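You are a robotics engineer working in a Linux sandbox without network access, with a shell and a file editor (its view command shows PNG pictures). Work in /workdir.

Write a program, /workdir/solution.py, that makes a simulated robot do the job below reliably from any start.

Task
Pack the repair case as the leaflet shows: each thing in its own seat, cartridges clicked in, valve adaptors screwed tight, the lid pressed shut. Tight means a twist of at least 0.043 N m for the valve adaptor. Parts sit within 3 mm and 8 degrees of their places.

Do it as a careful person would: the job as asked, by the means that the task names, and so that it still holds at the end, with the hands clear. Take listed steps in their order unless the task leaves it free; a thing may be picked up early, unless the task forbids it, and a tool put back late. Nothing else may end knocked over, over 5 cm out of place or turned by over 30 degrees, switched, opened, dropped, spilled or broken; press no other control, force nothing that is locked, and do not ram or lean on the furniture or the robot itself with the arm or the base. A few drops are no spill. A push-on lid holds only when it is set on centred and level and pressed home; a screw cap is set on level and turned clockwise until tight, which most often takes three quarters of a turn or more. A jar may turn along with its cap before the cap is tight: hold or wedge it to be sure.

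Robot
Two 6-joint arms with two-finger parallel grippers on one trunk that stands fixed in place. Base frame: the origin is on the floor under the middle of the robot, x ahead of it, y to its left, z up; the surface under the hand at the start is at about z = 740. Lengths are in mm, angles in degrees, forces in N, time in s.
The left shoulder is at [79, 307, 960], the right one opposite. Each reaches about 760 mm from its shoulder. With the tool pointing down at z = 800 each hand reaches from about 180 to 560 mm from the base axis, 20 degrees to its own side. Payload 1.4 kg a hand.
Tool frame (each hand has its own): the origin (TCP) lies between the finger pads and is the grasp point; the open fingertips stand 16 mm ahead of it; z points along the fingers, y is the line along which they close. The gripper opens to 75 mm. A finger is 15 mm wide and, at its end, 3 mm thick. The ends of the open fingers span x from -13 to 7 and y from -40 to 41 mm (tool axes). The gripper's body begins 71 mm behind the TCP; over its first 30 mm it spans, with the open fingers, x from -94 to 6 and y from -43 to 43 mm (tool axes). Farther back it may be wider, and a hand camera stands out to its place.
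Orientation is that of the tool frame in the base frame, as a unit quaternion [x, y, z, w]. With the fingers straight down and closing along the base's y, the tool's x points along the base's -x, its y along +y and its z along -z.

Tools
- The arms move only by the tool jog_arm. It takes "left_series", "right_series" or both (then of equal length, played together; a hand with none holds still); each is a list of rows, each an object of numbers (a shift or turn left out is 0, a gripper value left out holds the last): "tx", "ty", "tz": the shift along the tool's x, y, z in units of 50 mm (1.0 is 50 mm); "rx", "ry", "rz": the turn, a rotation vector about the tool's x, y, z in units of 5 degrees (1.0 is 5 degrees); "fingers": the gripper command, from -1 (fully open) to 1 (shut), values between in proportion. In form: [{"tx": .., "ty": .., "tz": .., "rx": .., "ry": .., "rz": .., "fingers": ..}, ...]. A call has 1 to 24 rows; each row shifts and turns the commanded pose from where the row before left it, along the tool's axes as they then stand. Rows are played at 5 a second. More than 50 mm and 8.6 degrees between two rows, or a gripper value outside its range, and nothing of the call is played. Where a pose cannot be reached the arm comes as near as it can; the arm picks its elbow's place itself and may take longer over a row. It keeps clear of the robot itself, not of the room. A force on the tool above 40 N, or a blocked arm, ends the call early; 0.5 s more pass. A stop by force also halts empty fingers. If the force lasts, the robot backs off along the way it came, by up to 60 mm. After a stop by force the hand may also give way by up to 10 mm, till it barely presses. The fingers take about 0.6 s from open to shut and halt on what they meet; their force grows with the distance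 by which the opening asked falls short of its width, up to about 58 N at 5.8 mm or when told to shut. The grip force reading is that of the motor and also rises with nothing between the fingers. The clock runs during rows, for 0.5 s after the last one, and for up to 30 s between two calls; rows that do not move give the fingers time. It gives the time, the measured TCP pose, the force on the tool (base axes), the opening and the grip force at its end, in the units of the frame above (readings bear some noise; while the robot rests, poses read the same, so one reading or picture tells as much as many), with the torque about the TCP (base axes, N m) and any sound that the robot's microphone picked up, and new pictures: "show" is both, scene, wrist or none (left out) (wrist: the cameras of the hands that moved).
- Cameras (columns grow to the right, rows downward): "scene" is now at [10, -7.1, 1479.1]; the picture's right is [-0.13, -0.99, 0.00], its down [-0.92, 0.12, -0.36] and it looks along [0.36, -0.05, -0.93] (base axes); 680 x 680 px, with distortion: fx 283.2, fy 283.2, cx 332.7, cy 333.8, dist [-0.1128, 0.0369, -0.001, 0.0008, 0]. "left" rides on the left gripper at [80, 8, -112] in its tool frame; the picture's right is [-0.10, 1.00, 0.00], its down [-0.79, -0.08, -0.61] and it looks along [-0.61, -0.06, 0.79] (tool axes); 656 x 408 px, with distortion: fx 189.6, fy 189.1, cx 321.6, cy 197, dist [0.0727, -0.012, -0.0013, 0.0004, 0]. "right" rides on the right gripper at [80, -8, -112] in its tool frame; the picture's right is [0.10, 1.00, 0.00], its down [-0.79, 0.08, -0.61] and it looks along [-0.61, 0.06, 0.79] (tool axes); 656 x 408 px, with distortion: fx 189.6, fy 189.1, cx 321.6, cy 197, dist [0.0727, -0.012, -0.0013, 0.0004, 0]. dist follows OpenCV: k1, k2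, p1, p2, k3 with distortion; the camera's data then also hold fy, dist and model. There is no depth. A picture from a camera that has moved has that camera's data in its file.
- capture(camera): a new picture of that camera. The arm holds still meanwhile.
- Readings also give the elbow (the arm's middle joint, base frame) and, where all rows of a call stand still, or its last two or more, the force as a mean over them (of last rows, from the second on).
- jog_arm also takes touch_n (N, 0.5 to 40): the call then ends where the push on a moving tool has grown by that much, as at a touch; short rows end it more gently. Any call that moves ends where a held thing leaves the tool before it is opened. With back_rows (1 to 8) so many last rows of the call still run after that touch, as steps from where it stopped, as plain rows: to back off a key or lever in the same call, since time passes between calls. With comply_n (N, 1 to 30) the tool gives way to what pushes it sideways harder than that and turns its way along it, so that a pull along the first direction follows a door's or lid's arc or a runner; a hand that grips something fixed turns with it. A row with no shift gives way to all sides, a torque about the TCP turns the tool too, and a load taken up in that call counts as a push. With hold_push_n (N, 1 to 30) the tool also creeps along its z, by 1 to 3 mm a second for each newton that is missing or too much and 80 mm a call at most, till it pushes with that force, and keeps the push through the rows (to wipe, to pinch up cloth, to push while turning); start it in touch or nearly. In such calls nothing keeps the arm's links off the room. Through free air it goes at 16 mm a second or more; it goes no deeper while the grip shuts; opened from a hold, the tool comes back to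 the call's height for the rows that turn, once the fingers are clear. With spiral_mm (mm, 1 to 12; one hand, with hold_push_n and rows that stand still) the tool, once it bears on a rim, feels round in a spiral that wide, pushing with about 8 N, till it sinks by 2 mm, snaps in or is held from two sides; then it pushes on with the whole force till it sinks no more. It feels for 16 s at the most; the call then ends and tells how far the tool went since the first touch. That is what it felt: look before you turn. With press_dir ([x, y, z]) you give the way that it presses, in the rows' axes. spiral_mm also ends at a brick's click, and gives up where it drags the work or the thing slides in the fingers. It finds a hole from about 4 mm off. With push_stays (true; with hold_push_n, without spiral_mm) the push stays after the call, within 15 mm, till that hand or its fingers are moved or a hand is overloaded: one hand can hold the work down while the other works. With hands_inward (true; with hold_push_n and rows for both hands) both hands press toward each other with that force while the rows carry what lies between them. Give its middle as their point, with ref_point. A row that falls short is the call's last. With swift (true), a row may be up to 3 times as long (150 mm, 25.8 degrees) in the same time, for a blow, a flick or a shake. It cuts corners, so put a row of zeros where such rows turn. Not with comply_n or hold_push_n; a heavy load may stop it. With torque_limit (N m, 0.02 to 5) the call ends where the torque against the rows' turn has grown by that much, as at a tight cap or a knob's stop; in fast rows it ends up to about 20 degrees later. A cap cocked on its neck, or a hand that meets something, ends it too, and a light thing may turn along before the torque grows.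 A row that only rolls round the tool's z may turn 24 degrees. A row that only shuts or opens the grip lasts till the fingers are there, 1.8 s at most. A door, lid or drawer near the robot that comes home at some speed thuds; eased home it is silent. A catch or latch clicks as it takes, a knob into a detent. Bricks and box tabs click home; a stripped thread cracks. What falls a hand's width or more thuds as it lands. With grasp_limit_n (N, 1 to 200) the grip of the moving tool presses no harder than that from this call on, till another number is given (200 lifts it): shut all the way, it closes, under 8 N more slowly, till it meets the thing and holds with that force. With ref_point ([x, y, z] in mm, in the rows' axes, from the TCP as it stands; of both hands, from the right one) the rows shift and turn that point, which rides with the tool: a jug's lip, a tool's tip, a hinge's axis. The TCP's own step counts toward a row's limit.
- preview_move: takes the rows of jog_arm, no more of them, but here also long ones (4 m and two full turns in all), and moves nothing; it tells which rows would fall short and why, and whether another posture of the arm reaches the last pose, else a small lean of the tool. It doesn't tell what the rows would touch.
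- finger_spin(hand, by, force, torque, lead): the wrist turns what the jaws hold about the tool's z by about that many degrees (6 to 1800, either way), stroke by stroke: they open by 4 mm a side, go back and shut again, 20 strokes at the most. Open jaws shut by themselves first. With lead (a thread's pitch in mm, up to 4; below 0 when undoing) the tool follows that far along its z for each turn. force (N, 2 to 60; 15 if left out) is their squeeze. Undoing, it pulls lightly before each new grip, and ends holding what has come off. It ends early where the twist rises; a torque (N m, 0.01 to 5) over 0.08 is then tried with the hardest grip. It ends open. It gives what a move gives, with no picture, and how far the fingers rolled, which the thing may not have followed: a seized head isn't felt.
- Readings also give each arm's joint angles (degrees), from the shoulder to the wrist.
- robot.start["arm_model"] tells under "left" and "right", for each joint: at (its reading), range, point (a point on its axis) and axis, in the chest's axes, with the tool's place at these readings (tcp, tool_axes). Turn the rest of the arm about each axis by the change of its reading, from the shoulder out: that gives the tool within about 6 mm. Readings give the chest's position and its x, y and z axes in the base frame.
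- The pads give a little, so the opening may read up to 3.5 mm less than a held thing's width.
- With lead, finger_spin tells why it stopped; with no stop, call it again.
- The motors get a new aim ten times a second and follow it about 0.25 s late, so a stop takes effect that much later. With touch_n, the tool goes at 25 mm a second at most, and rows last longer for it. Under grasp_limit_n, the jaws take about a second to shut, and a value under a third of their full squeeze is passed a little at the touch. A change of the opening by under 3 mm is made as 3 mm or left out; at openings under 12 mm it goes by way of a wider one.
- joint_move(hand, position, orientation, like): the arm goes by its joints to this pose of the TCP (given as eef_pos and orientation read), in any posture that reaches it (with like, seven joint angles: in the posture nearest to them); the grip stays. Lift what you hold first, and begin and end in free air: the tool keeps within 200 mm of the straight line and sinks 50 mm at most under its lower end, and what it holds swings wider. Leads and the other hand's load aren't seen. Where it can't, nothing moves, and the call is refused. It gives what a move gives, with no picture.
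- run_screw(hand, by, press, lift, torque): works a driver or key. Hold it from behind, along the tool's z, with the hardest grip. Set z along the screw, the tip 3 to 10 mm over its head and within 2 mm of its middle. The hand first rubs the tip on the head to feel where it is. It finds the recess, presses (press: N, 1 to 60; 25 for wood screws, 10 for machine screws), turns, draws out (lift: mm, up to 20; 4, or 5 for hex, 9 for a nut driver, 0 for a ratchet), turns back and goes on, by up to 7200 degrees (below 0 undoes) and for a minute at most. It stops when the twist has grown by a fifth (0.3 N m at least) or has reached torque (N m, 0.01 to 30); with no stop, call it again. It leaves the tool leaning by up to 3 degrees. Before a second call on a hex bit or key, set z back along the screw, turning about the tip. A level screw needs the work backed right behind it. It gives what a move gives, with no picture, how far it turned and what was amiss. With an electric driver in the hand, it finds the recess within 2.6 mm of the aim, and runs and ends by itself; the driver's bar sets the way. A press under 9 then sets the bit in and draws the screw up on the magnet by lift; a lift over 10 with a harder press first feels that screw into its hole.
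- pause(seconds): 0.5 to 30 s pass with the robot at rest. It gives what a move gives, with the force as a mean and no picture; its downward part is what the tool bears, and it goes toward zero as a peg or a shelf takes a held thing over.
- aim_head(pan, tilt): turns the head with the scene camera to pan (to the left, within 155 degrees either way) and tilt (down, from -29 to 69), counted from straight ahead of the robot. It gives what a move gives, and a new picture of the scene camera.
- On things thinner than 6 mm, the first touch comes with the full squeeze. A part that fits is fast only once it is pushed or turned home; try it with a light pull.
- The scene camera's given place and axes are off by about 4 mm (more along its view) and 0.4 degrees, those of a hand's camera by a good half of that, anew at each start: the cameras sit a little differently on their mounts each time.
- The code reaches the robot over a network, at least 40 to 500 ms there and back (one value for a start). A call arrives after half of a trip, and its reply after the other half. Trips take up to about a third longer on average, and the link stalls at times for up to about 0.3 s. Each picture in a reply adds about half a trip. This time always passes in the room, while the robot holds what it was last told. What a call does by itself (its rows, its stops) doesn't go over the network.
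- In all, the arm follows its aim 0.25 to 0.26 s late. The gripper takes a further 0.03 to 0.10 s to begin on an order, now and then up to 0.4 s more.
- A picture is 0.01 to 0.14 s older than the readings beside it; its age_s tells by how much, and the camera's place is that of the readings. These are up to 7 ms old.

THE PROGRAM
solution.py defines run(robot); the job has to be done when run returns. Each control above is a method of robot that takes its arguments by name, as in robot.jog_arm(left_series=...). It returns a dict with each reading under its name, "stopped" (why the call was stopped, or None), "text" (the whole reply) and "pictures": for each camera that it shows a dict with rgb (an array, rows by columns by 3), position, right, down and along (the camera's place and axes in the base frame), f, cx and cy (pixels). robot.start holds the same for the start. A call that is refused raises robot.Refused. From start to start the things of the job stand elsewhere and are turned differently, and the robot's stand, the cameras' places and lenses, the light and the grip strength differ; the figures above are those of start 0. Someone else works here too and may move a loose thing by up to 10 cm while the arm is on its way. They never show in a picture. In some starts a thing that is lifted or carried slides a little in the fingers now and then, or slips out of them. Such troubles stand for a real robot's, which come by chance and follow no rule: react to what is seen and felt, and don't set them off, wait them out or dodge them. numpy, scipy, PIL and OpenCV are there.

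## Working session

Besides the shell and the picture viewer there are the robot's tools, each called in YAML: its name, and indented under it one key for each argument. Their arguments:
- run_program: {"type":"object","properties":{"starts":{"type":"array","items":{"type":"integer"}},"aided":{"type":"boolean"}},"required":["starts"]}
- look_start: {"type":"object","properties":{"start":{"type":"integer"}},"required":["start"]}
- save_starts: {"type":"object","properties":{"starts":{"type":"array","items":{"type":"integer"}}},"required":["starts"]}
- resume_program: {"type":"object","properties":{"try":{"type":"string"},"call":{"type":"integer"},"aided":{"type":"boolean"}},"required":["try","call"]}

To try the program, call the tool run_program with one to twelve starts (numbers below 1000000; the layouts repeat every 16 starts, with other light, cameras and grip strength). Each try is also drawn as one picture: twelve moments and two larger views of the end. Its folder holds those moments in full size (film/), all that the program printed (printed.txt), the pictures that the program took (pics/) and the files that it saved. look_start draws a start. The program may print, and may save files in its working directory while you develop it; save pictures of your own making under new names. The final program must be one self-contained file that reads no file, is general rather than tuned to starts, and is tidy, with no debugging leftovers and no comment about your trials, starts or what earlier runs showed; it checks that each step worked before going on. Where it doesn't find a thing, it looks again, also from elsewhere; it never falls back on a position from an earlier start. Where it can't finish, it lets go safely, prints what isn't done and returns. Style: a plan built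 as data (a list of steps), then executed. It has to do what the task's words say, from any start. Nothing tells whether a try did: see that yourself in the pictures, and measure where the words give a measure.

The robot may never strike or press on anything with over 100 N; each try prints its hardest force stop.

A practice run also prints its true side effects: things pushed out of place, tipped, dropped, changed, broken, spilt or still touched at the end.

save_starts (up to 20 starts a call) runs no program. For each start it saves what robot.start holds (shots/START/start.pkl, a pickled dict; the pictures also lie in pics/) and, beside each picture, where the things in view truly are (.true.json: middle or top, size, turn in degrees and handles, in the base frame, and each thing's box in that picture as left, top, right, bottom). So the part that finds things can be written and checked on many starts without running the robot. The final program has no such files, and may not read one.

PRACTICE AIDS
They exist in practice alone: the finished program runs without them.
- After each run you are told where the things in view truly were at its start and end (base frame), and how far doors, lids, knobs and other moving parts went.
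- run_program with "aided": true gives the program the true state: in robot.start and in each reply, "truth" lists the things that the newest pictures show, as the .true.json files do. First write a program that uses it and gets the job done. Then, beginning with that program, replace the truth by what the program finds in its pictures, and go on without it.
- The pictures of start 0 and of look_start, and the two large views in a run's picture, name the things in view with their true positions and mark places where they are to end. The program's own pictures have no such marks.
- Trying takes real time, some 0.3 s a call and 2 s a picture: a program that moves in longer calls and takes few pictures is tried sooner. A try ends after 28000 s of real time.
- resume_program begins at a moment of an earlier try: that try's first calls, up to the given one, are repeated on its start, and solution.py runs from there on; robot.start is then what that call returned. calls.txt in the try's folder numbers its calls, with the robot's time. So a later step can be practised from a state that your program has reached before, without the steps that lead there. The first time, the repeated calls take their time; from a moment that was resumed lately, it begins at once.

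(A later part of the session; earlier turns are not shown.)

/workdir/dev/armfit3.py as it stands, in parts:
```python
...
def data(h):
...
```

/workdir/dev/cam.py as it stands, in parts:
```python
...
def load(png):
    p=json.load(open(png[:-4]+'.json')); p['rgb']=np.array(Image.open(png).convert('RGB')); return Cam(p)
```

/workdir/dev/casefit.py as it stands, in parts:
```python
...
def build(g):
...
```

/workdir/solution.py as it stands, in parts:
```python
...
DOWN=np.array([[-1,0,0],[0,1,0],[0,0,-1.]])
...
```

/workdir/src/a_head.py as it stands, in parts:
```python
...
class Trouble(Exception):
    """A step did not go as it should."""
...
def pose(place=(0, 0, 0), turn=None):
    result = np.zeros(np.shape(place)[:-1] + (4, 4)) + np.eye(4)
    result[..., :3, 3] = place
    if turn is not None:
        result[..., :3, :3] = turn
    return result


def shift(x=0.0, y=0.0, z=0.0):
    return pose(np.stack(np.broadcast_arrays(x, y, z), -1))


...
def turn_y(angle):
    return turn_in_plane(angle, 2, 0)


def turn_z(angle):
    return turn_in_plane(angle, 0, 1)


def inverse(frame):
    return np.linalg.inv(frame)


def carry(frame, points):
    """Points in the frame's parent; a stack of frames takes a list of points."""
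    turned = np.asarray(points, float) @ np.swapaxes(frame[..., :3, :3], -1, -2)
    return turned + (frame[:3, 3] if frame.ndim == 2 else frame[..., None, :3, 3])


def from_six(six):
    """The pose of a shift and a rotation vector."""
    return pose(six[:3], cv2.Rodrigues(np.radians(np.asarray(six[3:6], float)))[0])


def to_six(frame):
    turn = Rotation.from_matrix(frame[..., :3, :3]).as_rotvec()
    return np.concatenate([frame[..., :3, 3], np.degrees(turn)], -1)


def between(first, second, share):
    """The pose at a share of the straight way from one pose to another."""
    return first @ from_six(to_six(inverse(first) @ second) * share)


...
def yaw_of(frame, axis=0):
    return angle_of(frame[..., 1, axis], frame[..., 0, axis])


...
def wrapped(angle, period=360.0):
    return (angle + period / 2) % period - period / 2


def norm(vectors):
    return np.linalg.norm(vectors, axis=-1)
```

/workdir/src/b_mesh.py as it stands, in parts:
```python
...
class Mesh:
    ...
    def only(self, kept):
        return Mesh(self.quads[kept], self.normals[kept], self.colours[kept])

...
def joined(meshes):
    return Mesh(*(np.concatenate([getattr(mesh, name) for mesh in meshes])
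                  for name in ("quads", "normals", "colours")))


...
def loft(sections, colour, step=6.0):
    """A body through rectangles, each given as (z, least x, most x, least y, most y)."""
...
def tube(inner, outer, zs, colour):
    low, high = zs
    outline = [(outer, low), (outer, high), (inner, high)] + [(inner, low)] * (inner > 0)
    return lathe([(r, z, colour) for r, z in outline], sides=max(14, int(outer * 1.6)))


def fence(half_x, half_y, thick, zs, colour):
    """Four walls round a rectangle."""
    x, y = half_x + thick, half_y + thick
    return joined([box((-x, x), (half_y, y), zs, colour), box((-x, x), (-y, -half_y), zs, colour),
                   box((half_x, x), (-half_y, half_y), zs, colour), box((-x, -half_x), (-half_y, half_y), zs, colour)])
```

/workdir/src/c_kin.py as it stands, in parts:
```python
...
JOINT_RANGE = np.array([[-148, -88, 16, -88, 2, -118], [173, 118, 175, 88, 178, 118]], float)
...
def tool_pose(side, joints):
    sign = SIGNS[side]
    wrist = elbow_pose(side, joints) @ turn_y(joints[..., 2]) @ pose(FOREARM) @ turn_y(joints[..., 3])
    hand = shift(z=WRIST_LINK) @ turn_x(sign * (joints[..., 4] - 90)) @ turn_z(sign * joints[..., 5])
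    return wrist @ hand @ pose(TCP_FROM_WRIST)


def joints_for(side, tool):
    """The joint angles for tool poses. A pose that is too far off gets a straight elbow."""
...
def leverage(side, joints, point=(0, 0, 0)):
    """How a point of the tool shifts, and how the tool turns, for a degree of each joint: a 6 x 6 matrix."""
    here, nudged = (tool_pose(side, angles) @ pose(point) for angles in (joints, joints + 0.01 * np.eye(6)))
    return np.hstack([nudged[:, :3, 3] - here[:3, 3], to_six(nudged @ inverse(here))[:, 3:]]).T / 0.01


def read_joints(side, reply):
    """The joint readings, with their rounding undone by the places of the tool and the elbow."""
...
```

View /workdir/v/a.png

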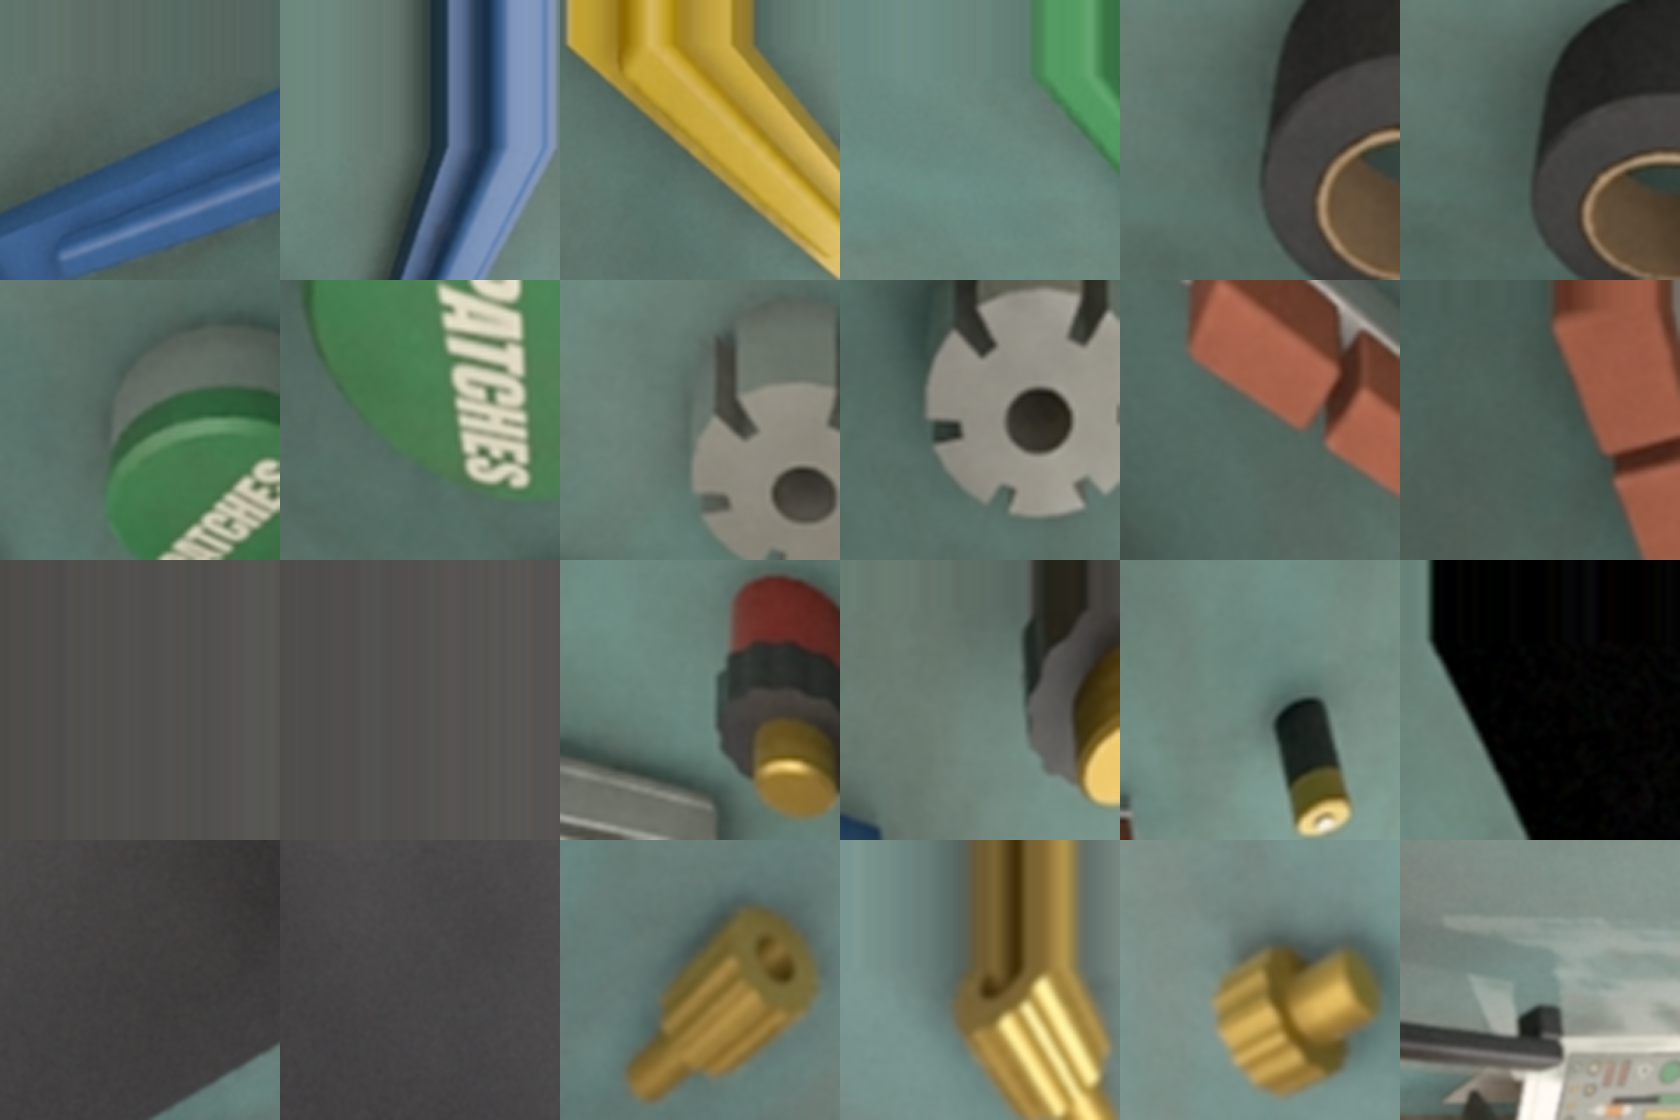

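```bash
cd /workdir
cat > src/d_cam.py <<'EOF'
# ---------------------------------------------------------------- pictures

BENCH_COLOUR = np.float32([76, 102, 101])


class Picture:
    """A picture with its lens and its camera's pose, with the colour cast taken out by the bench's colour."""

    def __init__(self, data):
        rgb = np.asarray(data["rgb"])[..., :3].astype(np.float32)
        red, green, blue = np.moveaxis(rgb, -1, 0)
        teal = (green > 1.2 * red) & (blue > 1.1 * red) & (blue < 1.25 * green) & (green > 45)
        self.rgb = rgb * (BENCH_COLOUR / np.median(rgb[teal], 0)) if teal.sum() > 500 else rgb
        self.height, self.width = rgb.shape[:2]
        self.matrix = np.array([[data["f"], 0, data["cx"]], [0, data.get("fy", data["f"]), data["cy"]], [0, 0, 1]], float)
        self.dist = np.array(data.get("dist", np.zeros(5)), float)
        left, _, right = np.linalg.svd(np.array([data["right"], data["down"], data["along"]], float).T)
        self.camera = pose(data["position"], left @ right)
        self.hidden = np.zeros((self.height, self.width), bool)

    def pixels(self, points):
        """Where points in the camera's frame show."""
        depth = np.maximum(points[..., 2], 1e-3)
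        x, y = points[..., 0] / depth, points[..., 1] / depth
        r2 = np.minimum(x * x + y * y, 4.5)
        k1, k2, p1, p2, k3 = self.dist
        gain = 1 + r2 * (k1 + r2 * (k2 + r2 * k3))
        cross = np.clip(x * y, -2.25, 2.25)
        u = x * gain + 2 * p1 * cross + p2 * (r2 + 2 * np.minimum(x * x, r2))
        v = y * gain + 2 * p2 * cross + p1 * (r2 + 2 * np.minimum(y * y, r2))
        return np.stack([u, v], -1) * np.diag(self.matrix)[:2] + self.matrix[:2, 2]

    def rays(self, pixels):
        """The lines of sight of pixels, in the camera's frame, at depth one."""
        flat = np.asarray(pixels, np.float64).reshape(-1, 1, 2)
        plane = cv2.undistortPointsIter(flat, self.matrix, self.dist, None, None, (1, 12, 0)).reshape(-1, 2)
        return np.column_stack([plane, np.ones(len(plane))])

    def view_of(self, frame):
        return inverse(self.camera) @ frame

    def at_height(self, pixels, z):
        """The points of the base frame at height z that show at pixels."""
        rays = self.rays(pixels) @ self.camera[:3, :3].T
        return self.camera[:3, 3] + rays * ((z - self.camera[2, 3]) / np.minimum(rays[:, 2:], -1e-3))

    def shows(self, points, margin=0):
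        """Which points of the base frame are in plain view."""
        seen = carry(inverse(self.camera), points)
        u, v = np.moveaxis(self.pixels(seen), -1, 0)
        inside = (np.minimum(u, self.width - 1 - u) > margin) & (np.minimum(v, self.height - 1 - v) > margin)
        covered = self.hidden[np.clip(v, 0, self.height - 1).astype(int), np.clip(u, 0, self.width - 1).astype(int)]
        return inside & (seen[..., 2] > 20) & ~covered

    def without(self, meshes, border=2):
        """The same picture with meshes of the base frame blanked out."""
        other = object.__new__(Picture)
        vars(other).update(vars(self), hidden=self.hidden.copy())
        for mesh in meshes:
            drawing = draw(self, mesh.moved(inverse(self.camera)), fine=1)
            if drawing is not None:
                other.hidden[drawing.window] |= grown(drawing.cover, border) > 0
        return other


def grown(image, radius):
    return cv2.dilate(image, cv2.getStructuringElement(cv2.MORPH_ELLIPSE, (2 * radius + 1,) * 2))


def sample(image, pixels):
    """The image's values at a list or a grid of pixels."""
    grid = np.asarray(pixels, np.float32)
    values = cv2.remap(image, grid if grid.ndim == 3 else grid[None], None, cv2.INTER_LINEAR, borderMode=cv2.BORDER_REPLICATE)
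    return values if grid.ndim == 3 else values[0]


def smoothed(image, weight, sigma):
    """The image blurred, with the pixels of zero weight left out."""
    total = cv2.GaussianBlur(weight, (0, 0), sigma)[..., None]
    return cv2.GaussianBlur(image * weight[..., None], (0, 0), sigma) / (total + 1e-6)


@dataclass
class Drawing:
    window: tuple
    colour: np.ndarray
    cover: np.ndarray
    depth: np.ndarray


def draw(picture, mesh, margin=12, fine=3):
    """Paint a mesh that is given in the camera's frame, far faces first."""
    centres = mesh.quads.mean(1)
    corners = picture.pixels(mesh.quads)
    size = np.array([picture.width, picture.height])
    seen = ((centres * mesh.normals).sum(1) < 0) & (mesh.quads[..., 2].min(1) > 10)
    seen &= (corners.max(1) > 0).all(1) & (corners.min(1) < size).all(1) & (np.abs(corners).max((1, 2)) < 3000)
    faces = np.flatnonzero(seen)
    if len(faces) == 0:
        return None
    faces = faces[np.argsort(-norm(centres[faces]))]
    low = np.clip(corners[faces].min((0, 1)) - margin, 0, size).astype(int)
    high = np.clip(corners[faces].max((0, 1)) + margin, 0, size).astype(int)
    width, height = high - low
    order = np.zeros((height * fine, width * fine), np.uint16)
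    for rank, quad in enumerate(np.rint(((corners[faces] - low + 0.5) * fine - 0.5) * 16).astype(np.int32), 1):
        cv2.fillConvexPoly(order, quad, rank, cv2.LINE_8, 4)
    light = 0.62 + 0.38 * np.clip(mesh.normals[faces] @ picture.camera[2, :3], -0.5, 1)
    palette = np.zeros((len(faces) + 1, 4), np.float32)
    palette[1:, :3], palette[1:, 3] = mesh.colours[faces] * light[:, None], 1
    painted = cv2.resize(palette[order], (width, height), interpolation=cv2.INTER_AREA)
    nearest = cv2.dilate(order, np.ones((3 * fine, 3 * fine), np.uint8))[fine // 2::fine, fine // 2::fine]
    depth = np.concatenate([[0], centres[faces, 2]]).astype(np.float32)[nearest]
    return Drawing((slice(low[1], high[1]), slice(low[0], high[0])), painted[..., :3], painted[..., 3], depth)


def painter(mesh):
    """A function that paints the mesh, as bright as the real thing, on the blurred ground round it."""
    def paint(picture, view, margin):
        drawing = draw(picture, mesh.moved(view), margin)
        if drawing is None:
            return None
        real, visible = picture.rgb[drawing.window], ~picture.hidden[drawing.window]
        around = ((grown(drawing.cover, 2) == 0) & visible).astype(np.float32)
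        ground = smoothed(real, around + 1e-3, 4)
        solid = (drawing.cover > 0.9) & visible
        gain = np.clip(np.median(real[solid].sum(1) / drawing.colour[solid].sum(1)), 0.7, 1.4) if solid.any() else 1
        drawing.colour = drawing.colour * np.float32(gain) + (1 - drawing.cover[..., None]) * ground
        return drawing
    return paint


EOF
cat > src/e_match.py <<'EOF'
# ---------------------------------------------------------------- matching drawings to pictures

def tones(rgb):
    """Brightness and two colour differences, all as logarithms, so that shade drops out."""
    mix = np.array([[0.33, 0.34, 0.33], [0.6, -0.6, 0], [0.3, 0.3, -0.6]], np.float32)
    return np.log(np.maximum(rgb, 0) + 14) @ mix.T


def band(image, weight, blur):
    """The detail of an image at one scale."""
    return smoothed(image, weight, blur) - smoothed(image, weight, 2.5 * blur + 2)


@dataclass
class Match:
    view: np.ndarray
    score: float = 0.0
    count: int = 0
    information: np.ndarray = field(default_factory=lambda: np.zeros((6, 6)))


def compare(picture, paint, view, blur):
    """The drawn and the real detail round a thing, or None where too little of it shows."""
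    drawing = paint(picture, view, int(8 + 4 * blur))
    if drawing is None or min(drawing.cover.shape) < 8:
        return None
    weight = (~picture.hidden[drawing.window]).astype(np.float32)
    want = band(tones(cv2.GaussianBlur(drawing.colour, (0, 0), 0.6)), weight, blur)
    real = band(tones(picture.rgb[drawing.window]), weight, blur)
    usable = (grown(1 - weight, 1 + int(blur)) == 0) & (grown(drawing.cover, 1 + int(blur)) > 0)
    return (drawing, want, real, usable) if usable.sum() > 25 else None


def slide(picture, paint, view, blur, reach):
    """Turn the line of sight by up to `reach` pixels, to where the drawing fits the picture best."""
    found = compare(picture, paint, view, blur)
    if found is None:
        return view
    drawing, want, _, usable = found
    visible = (~picture.hidden).astype(np.float32)
    whole = band(tones(picture.rgb), visible, blur) * visible[..., None]
    rows, columns = drawing.window
    area = cv2.copyMakeBorder(whole, *[reach] * 4, cv2.BORDER_CONSTANT)
    area = area[rows.start:rows.stop + 2 * reach, columns.start:columns.stop + 2 * reach]
    overlap = cv2.matchTemplate(area, want * usable[..., None], cv2.TM_CCORR)
    energy = cv2.matchTemplate((area ** 2).sum(2), usable.astype(np.float32), cv2.TM_CCORR)
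    best = np.array(cv2.minMaxLoc(overlap / np.sqrt(energy + 0.3 * (want[usable] ** 2).sum()))[3]) - reach
    middle = np.argwhere(usable).mean(0)[::-1] + [columns.start, rows.start]
    before, after = (ray / norm(ray) for ray in picture.rays([middle, middle + best]))
    return pose(turn=cv2.Rodrigues(np.cross(before, after))[0]) @ view


def match(picture, paint, view, spread, blurs, anchor=None):
    """Move a thing's pose in the camera's frame till its drawing lies on the picture.

    `spread` holds how far it may stray from `anchor` in each of its own six freedoms.
    """
    anchor = view if anchor is None else anchor
    prior = np.diag(1 / np.asarray(spread, float) ** 2)
    nudges = [from_six(0.01 * unit) for unit in np.eye(6)]
    result = Match(view)
    for blur in blurs:
        found = compare(picture, paint, view, blur)
        if found is None:
            return Match(view)
        drawing, want, real, usable = found
        slope = np.stack(np.gradient(want, axis=(1, 0)), -1)
        strength = np.sqrt((slope ** 2).sum((2, 3)))
        depth = np.where(drawing.depth > 0, drawing.depth, grown(drawing.depth, 4))
        chosen = np.argwhere(usable & (depth > 0) & (strength > 0.12 * np.percentile(strength[usable], 95)))
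        if len(chosen) < 20:
            return Match(view)
        stride = 1 + len(chosen) // 9000
        rows, columns = chosen[::stride].T
        corner = np.array([drawing.window[1].start, drawing.window[0].start])
        points = carry(inverse(view), picture.rays(np.stack([columns, rows], 1) + corner) * depth[rows, columns, None])
        here = picture.pixels(carry(view, points))
        motion = np.stack([picture.pixels(carry(view @ nudge, points)) - here for nudge in nudges], -1) / 0.01
        jacobian = slope[rows, columns] @ motion
        wanted = want[rows, columns]
        weight = np.ones((len(rows), 1))
        for _ in range(8):
            got = sample(real, picture.pixels(carry(view, points)) - corner)
            gain = math.sqrt((weight * got ** 2).sum() / (weight * wanted ** 2).sum() + 1e-9)
            error = got / gain - wanted
            size = (error ** 2).sum(1, keepdims=True)
            noise = np.median(size) + 1e-5
            weight = 1 / (1 + size / (4 * noise))
            weighted = (jacobian * weight[..., None]).reshape(-1, 6) * stride / (noise * (6 + 8 * blur ** 2))
            information = weighted.T @ jacobian.reshape(-1, 6)
            pull = weighted.T @ error.ravel() + prior @ to_six(inverse(anchor) @ view)
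            view = view @ from_six(-np.linalg.solve(information + prior, pull))
        score = (got * wanted).sum() / math.sqrt((got ** 2).sum() * (wanted ** 2).sum() + 1e-9)
        result = Match(view, float(score), len(chosen), information)
    return result


EOF
cat > src/f_case.py <<'EOF'
# ---------------------------------------------------------------- the case

CASE_HALF = (144.0, 87.0)
FLOOR, WALL_TOP, WALL_THICK = 4.5, 12.9, 2.8
CASE_GREY, BLACK = (130, 130, 130), (42, 42, 42)
LEVER_SEATS = [(-75.9, -1.9), (-75.9, 29.1), (-75.9, 60.0)]
CLIP_XS, CLIP_YS = (24.1, 60.1), (57.3, 19.2)
PAD_SEATS = [(36.1, -49.9), (62.0, -49.9)]
CELL_SEATS = [(117.8, 63.9), (117.8, 37.0)]
STUDS = [(120.6, 7.7), (120.6, -22.9)]
TAPE_SEAT, TIN_SEAT, KEY_SEAT = (-107.8, -50.8), (-51.9, -50.9), (-1.85, -53.8)
HEAD_SEAT, GLUE_SEAT, CHALK_SEAT = (91.9, -20.9), (93.0, -59.9), (123.9, -61.9)


def case_mesh():
    def ring(place, inner, top, thick=2.6):
        return tube(inner, inner + thick, (FLOOR, top), CASE_GREY).moved(shift(*place))

    half_x, half_y = (half - WALL_THICK for half in CASE_HALF)
    wall = fence(half_x, half_y, WALL_THICK, (0, WALL_TOP), CASE_GREY)
    inner = (np.abs(wall.quads[..., :2]).max(1) < [half_x + 0.1, half_y + 0.1]).all(1)
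    wall.quads[inner, :, 2] = np.maximum(wall.quads[inner, :, 2], FLOOR)
    clip = joined([box((-3.6, 3.6), ys, (FLOOR, top), BLACK)
                   for ys, top in (((-12.15, 12.15), 6.1), ((12.15, 14.05), 20.1), ((-14.05, -12.15), 20.1))])
    parts = [wall, ring(TAPE_SEAT, 0, 14.1, 10.9), ring(TIN_SEAT, 19.6, 9.0), ring(KEY_SEAT, 0, 18.3, 3.7),
             ring(HEAD_SEAT, 9.7, 11.6), ring(GLUE_SEAT, 10.6, 11.5)]
    parts += [fence(52.7, 8.7, 2.55, (FLOOR, 8.6), CASE_GREY).moved(shift(*seat)) for seat in LEVER_SEATS]
    parts += [fence(6.25, 21.85, 2.55, (FLOOR, 9.0), CASE_GREY).moved(shift(*seat)) for seat in PAD_SEATS]
    parts += [clip.moved(shift(x, y)) for x in CLIP_XS for y in CLIP_YS]
    parts += [ring(seat, 6.75, 13.5) for seat in (*CELL_SEATS, CHALK_SEAT)]
    parts += [ring(seat, 0, 7.0, 5.5) for seat in STUDS]
    parts += [tube(0, 2.35, (7, 16), (165, 165, 165)).moved(shift(*seat)) for seat in STUDS]
    mesh = joined(parts)
    return mesh.only(mesh.normals[:, 2] > -0.5)


def stamp(heights, mesh, corner, scale=1, base=0.0):
    """Raise a map of heights to the top of a mesh. Rows run along y and columns along x."""
    tops = mesh.quads[..., 2].max(1) - base
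    faces = np.flatnonzero(mesh.normals[:, 2] > 0.05)
    layer = np.zeros_like(heights)
    for face in faces[np.argsort(tops[faces])]:
        outline = np.rint((mesh.quads[face, :, :2] - corner) * scale * 16).astype(np.int32)
        cv2.fillConvexPoly(layer, outline, float(tops[face]), cv2.LINE_8, 4)
    np.maximum(heights, layer, out=heights)


def case_painter(mesh):
    """A function that paints the case on the bench, with its floor darker near the ribs."""
    corner, heights = np.array([-160, -100]), np.zeros((800, 1280), np.float32)
    stamp(heights, mesh, corner, 4, FLOOR)
    shade = np.exp(-0.35 * cv2.GaussianBlur(np.minimum(heights / 4, 1), (0, 0), 12)
                   - 0.55 * cv2.GaussianBlur(np.minimum(heights / 12, 1), (0, 0), 17))
    sight_lines = {}

    def paint(picture, view, margin):
        drawing = draw(picture, mesh.moved(view), margin)
        if drawing is None:
            return None
        lens = picture.matrix.tobytes()
        if lens not in sight_lines:
            grid = np.mgrid[:picture.height, :picture.width][::-1].transpose(1, 2, 0)
            sight_lines[lens] = picture.rays(grid).reshape(picture.rgb.shape).astype(np.float32)
        eye = inverse(view).astype(np.float32)
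        rays = sight_lines[lens][drawing.window] @ eye[:3, :3].T
        depth = (FLOOR - eye[2, 3]) / np.minimum(rays[..., 2], -1e-3)
        spots = eye[:2, 3] + rays[..., :2] * depth[..., None]
        inside = (np.abs(spots) < np.subtract(CASE_HALF, 0.5)).all(2)
        floor = sample(shade, (spots - corner) * 4)[..., None] * np.float32(CASE_GREY)
        ground = np.where(inside[..., None], floor, 0.8 * BENCH_COLOUR)
        drawing.colour = (drawing.colour + (1 - drawing.cover[..., None]) * ground).astype(np.float32)
        visible = inside & ~picture.hidden[drawing.window]
        if visible.any():
            drawing.colour *= np.median(picture.rgb[drawing.window][visible] / drawing.colour[visible], 0)
        drawing.depth = np.where((drawing.depth == 0) & inside, depth, drawing.depth).astype(np.float32)
        drawing.cover = np.maximum(drawing.cover, inside).astype(np.float32)
        return drawing
    return paint


CASE_MESH = case_mesh()
paint_case = case_painter(CASE_MESH)


EOF
cat > src/h_arm.py <<'EOF'
# ---------------------------------------------------------------- the arms

FINGER = loft([(z, back, front, 0.3, thick) for z, back, front, thick in (
    (15, -5.3, 2, 1.1), (12.5, -7.2, 6.8, 2), (3.9, -15.2, 5.5, 4.8), (-9, -24, 5, 7.2),
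    (-26, -35, 6, 12.8), (-46, -50, 6, 21.6), (-59, -59, 7, 24))], (50, 50, 50), 8)
PALM = joined([box((-94, 12), (-64, 64), (-104, -57), BLACK, 12), box((-80, -6), (-36, 36), (-190, -104), BLACK, 12)])
FULL_OPENING = 75.0
TRAIL = np.array([0.45, 1.7, 0.9, 0.8, 0.8, 0.92])
PLAY = np.array([0.4, 0.0, 0.0, 0.3, 0.3, 0.15])
STIFFNESS = np.array([80.0, 80.0, 80.0, 10.0, 10.0, 10.0])


def fingers_mesh(opening):
    one = FINGER.moved(shift(y=opening / 2))
    return joined([one, one.moved(np.diag([1.0, -1, 1, 1]))])


class Arm:
    """One arm. `joints` are its true angles as far as they are known; `aim` is the pose its motors were given."""

    def __init__(self, robot, side):
        self.robot, self.side = robot, side
        self.offsets, self.slack = np.zeros(6), np.zeros(6)
        self.readings = read_joints(side, robot.start)
        self.aim, self.in_step = tool_pose(side, self.readings), False
        self.mount = inverse(self.aim) @ Picture(robot.start["pictures"][side]).camera
        self.trail = {1: TRAIL.copy(), -1: TRAIL.copy()}
        self.note(robot.start)

    @property
    def joints(self):
        return self.readings + self.slack + self.offsets

    @property
    def tool(self):
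        return tool_pose(self.side, self.joints)

    def note(self, reply):
        readings = read_joints(self.side, reply)
        self.slack = np.clip(self.slack + self.readings - readings, -PLAY / 2, PLAY / 2)
        self.readings, self.opening, self.reply = readings, reply[self.side + "_width"], reply
        return reply

    def call(self, control, **arguments):
        try:
            return self.note(getattr(self.robot, control)(**arguments))
        except self.robot.Refused as refusal:
            raise Trouble(f"the robot refused {control}: {refusal}") from refusal

    def lose_step(self):
        self.aim, self.in_step = tool_pose(self.side, self.readings), False

    def regain_step(self):
        """Give the motors a known aim again. The hand has to be in free air."""
        if not self.in_step:
            angles = np.clip(self.readings, JOINT_RANGE[0] + 1, JOINT_RANGE[1] - 1)
            aim = tool_pose(self.side, angles)
            self.call("joint_move", hand=self.side, position=aim[:3, 3].tolist(), like=np.insert(angles, 2, 0).tolist(),
                      orientation=Rotation.from_matrix(aim[:3, :3]).as_quat().tolist())
            self.aim, self.in_step = aim, True

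    def jog(self, rows, **options):
        reply = self.call("jog_arm", **{self.side + "_series": rows}, **options)
        if reply["stopped"] or any(words in reply["text"] for words in ("out of reach", "would meet")):
            self.lose_step()
            return False
        return True

    def send(self, aims, **options):
        """Take the motors' aim through joint angles, one set a row. Tells whether all were played."""
        rows = []
        for target in tool_pose(self.side, np.clip(np.asarray(aims) - self.offsets, *JOINT_RANGE)):
            whole = to_six(inverse(self.aim) @ target)
            for left in range(math.ceil(max(norm(whole[:3]) / 48, norm(whole[3:]) / 8.3, 0.1)), 0, -1):
                step = to_six(inverse(self.aim) @ target) / left
                rows.append(dict(zip(("tx", "ty", "tz", "rx", "ry", "rz"), (step / [50, 50, 50, 5, 5, 5]).tolist())))
                self.aim = self.aim @ from_six(step)
        return all(self.jog(rows[first:first + 24], **options) for first in range(0, len(rows), 24))

    def lead(self, way):
        """How far the aim has to run ahead of joints that are to move the given ways."""
        return np.where(way > 0, self.trail[1] + PLAY / 2, 0) - np.where(way < 0, self.trail[-1] + PLAY / 2, 0)

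    def follow(self, path, linger=2, learn=True):
        """Move the joints along a path with the aim ahead by their friction, then let the aim rest on its end."""
        start, path = self.joints, np.asarray(path)
        steps = np.diff(np.vstack([start, path]), axis=0)
        ways = np.sign(steps) * (np.abs(steps) > 0.004)
        aims = path + self.lead(ways)
        if not self.send([*aims, *[aims[-1]] * linger, path[-1]]):
            return False
        moved = np.abs(path[-1] - path[max(0, len(path) - 6)]) > 0.5
        for way, trail in self.trail.items():
            short = np.clip((path[-1] - self.joints) * way, -0.6, 0.6) * (moved & (ways[-1] == way) & learn)
            trail[:] = np.clip(trail + 0.2 * short, 0.4 * TRAIL, 1.8 * TRAIL)
        return True

    def glide(self, goal, pace=4.0, **options):
        """Move the tool straight to a pose, by about `pace` mm a row."""
        start = self.tool
        whole = to_six(inverse(start) @ goal)
        count = max(5, math.ceil(max(norm(whole[:3]), 4 * norm(whole[3:])) / pace))
        shares = np.linspace(0, 1, count + 1)[1:]
        poses = np.array([between(start, goal, share * (1.6 - 0.6 * share)) for share in shares])
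        return self.follow(joints_for(self.side, poses), **options)

    def nudge(self, change):
        """Turn some joints by a little; the others stay stuck in their friction."""
        change = np.where(np.abs(change) > 0.04, change, 0)
        return self.follow(self.joints + np.outer([0.5, 1], change), learn=False)

    def trim(self, point, goal, yaw=None, within=0.3):
        """Bring a point of the tool over a place, and the tool to a heading, by the smooth wrist joints alone."""
        for _ in range(4):
            miss = goal[:2] - carry(self.tool, point)[:2]
            turn = 0.0 if yaw is None else wrapped(yaw - yaw_of(self.tool, 1))
            if norm(miss) < within and abs(turn) < 0.25:
                break
            slope = leverage(self.side, self.joints, point)[[0, 1, 5], 3:]
            change = np.linalg.solve(slope.T @ slope + 0.02 * np.eye(3), slope.T @ [*miss, turn])
            self.nudge(np.concatenate([np.zeros(3), np.clip(change, -3, 3)]))

    def settle(self, goal, point=(0, 0, 0), within=1.2, pace=4.0):
        """Bring the tool to a pose, with a point of it as near to its place as the joints allow."""
        place = carry(goal, point)
        self.glide(goal, pace)
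        for _ in range(4):
            if abs(carry(self.tool, point)[2] - place[2]) < within:
                break
            self.glide(goal, learn=False)
        self.trim(point, place, yaw_of(goal, 1), within / 2)

    def open_to(self, opening):
        self.jog([{"fingers": float(np.clip(1 - 2 * opening / FULL_OPENING, -1, 1))}])

    def shut(self, force):
        self.jog([{"fingers": 1.0}] + [{"tx": 0.0}] * 3, grasp_limit_n=force)

    def look(self, with_fingers=False):
        """A picture from the hand's camera, with the hand itself blanked out."""
        picture = Picture(self.call("capture", camera=self.side)["pictures"][self.side])
        picture.camera = self.tool @ self.mount
        parts = [PALM] if with_fingers else [PALM, fingers_mesh(self.opening)]
        return picture.without([part.moved(self.tool) for part in parts])


EOF
cat > dev/wrap.py <<'EOF'


# ================= dev wrapper
import pickle as _pk, time as _tm, traceback as _tb
class _Log:
    def __init__(s,r): s._r=r; s.start=r.start; s.Refused=r.Refused; s.log=[('start',{},r.start)]; s.tag=''
    def __getattr__(s,name):
        def f(**k):
            try: out=getattr(s._r,name)(**k)
            except s.Refused as e: s.log.append((name,k,str(e))); raise
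            s.log.append((name,k,out)); return out
        return f
NOTES=[]
def mark(tag,**k): NOTES.append((tag,len(_ROBOT.log)-1,k))
_run=run
def run(robot):
    global _ROBOT
    _ROBOT=_Log(robot); t=_tm.time()
    try: _run(_ROBOT)
    except Exception: print(_tb.format_exc()[-1500:])
    finally:
        _pk.dump(_ROBOT.log,open('log.pkl','wb')); _pk.dump(NOTES,open('notes.pkl','wb')); print('real',round(_tm.time()-t),'cpu',round(_tm.process_time()))
EOF
```

```text
(no output)
```

```bash
cd /workdir; cat > build.sh <<'EOF'
#!/bin/bash
# usage: build.sh [dev files...]  (no args: final build)
cd /workdir
if [ $# -eq 0 ]; then cat src/*.py > solution.py; else cat src/*.py "$@" dev/wrap.py > solution.py; fi
python3 -c "import ast;ast.parse(open('/workdir/solution.py').read())" && wc -l solution.py
EOF
chmod +x build.sh; cat > dev/y1.py <<'EOF'
def run(robot):
    arms={s:Arm(robot,s) for s in SIGNS}
    for s,a in arms.items():
        a.regain_step()
        goal=joints_for(s,shift(150,-520*SIGNS[s],1000)@turn_z(-50*SIGNS[s])@DOWN)
        a.follow(np.linspace(a.joints,goal,14)[1:]); print(s,(a.joints-goal).round(1),a.in_step)
    robot.aim_head(pan=0,tilt=60); mark('head')
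    if robot.start['truth'] and abs([t for t in robot.start['truth'] if 'case' in str(t)][0].get('middle',[0])[0]-326)<2:
        a=arms['right']; out=[]
        for y in(-450,-300,-100):
          for yaw,tilt in((0,0),(0,-20),(0,-38),(45,0),(90,0),(-90,0),(60,-25),(115,0),(0,25)):
            lo,hi=120,340; 
            for it in range(6):
                x=(lo+hi)/2; T=shift(x,y,757)@turn_z(yaw)@turn_y(-tilt)@DOWN; via=shift(380,y,900)@turn_z(yaw)@turn_y(-tilt)@DOWN; low=shift(340,y,757)@turn_z(yaw)@turn_y(-tilt)@DOWN
                rows=[]; cur=a.aim
                for g in(via,low,T):
                    rows.append(dict(zip(("tx","ty","tz","rx","ry","rz"),(to_six(inverse(cur)@g)/[50,50,50,5,5,5]).tolist()))); cur=g
                r=robot.preview_move(right_series=rows); txt=r['text']; out.append((y,yaw,tilt,x,txt,joints_for('right',T)))
                if 'short' in txt or 'would' in txt: lo=x
                else: hi=x
        _pk.dump(out,open('out.pkl','wb')); print(out[0][4][:600]); print(out[1][4][:600])
EOF
./build.sh dev/y1.py; python3 -c "
import pickle; L=pickle.load(open('runs/009_start26/log.pkl','rb')); print(L[0][1]['truth'][:2])"
```

```text
748 solution.py
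[{'name': 'repair case', 'centre': [353.0, -64.0, 751.0], 'size': [288.0, 174.0, 22.0], 'yaw': -90.0, 'tilt': 0, 'foot_top_z': [740.0, 762.0]}, {'name': 'tyre lever', 'centre': [428.0, 326.0, 746.0], 'size': [104.0, 16.0, 13.0], 'yaw': -84.0, 'tilt': 0, 'foot_top_z': [740.0, 753.0]}]
```

```bash
cd /workdir; sed -i "s/.get('middle',\[0\])/['centre']/" dev/y1.py; ./build.sh dev/y1.py
```

```text
748 solution.py
```

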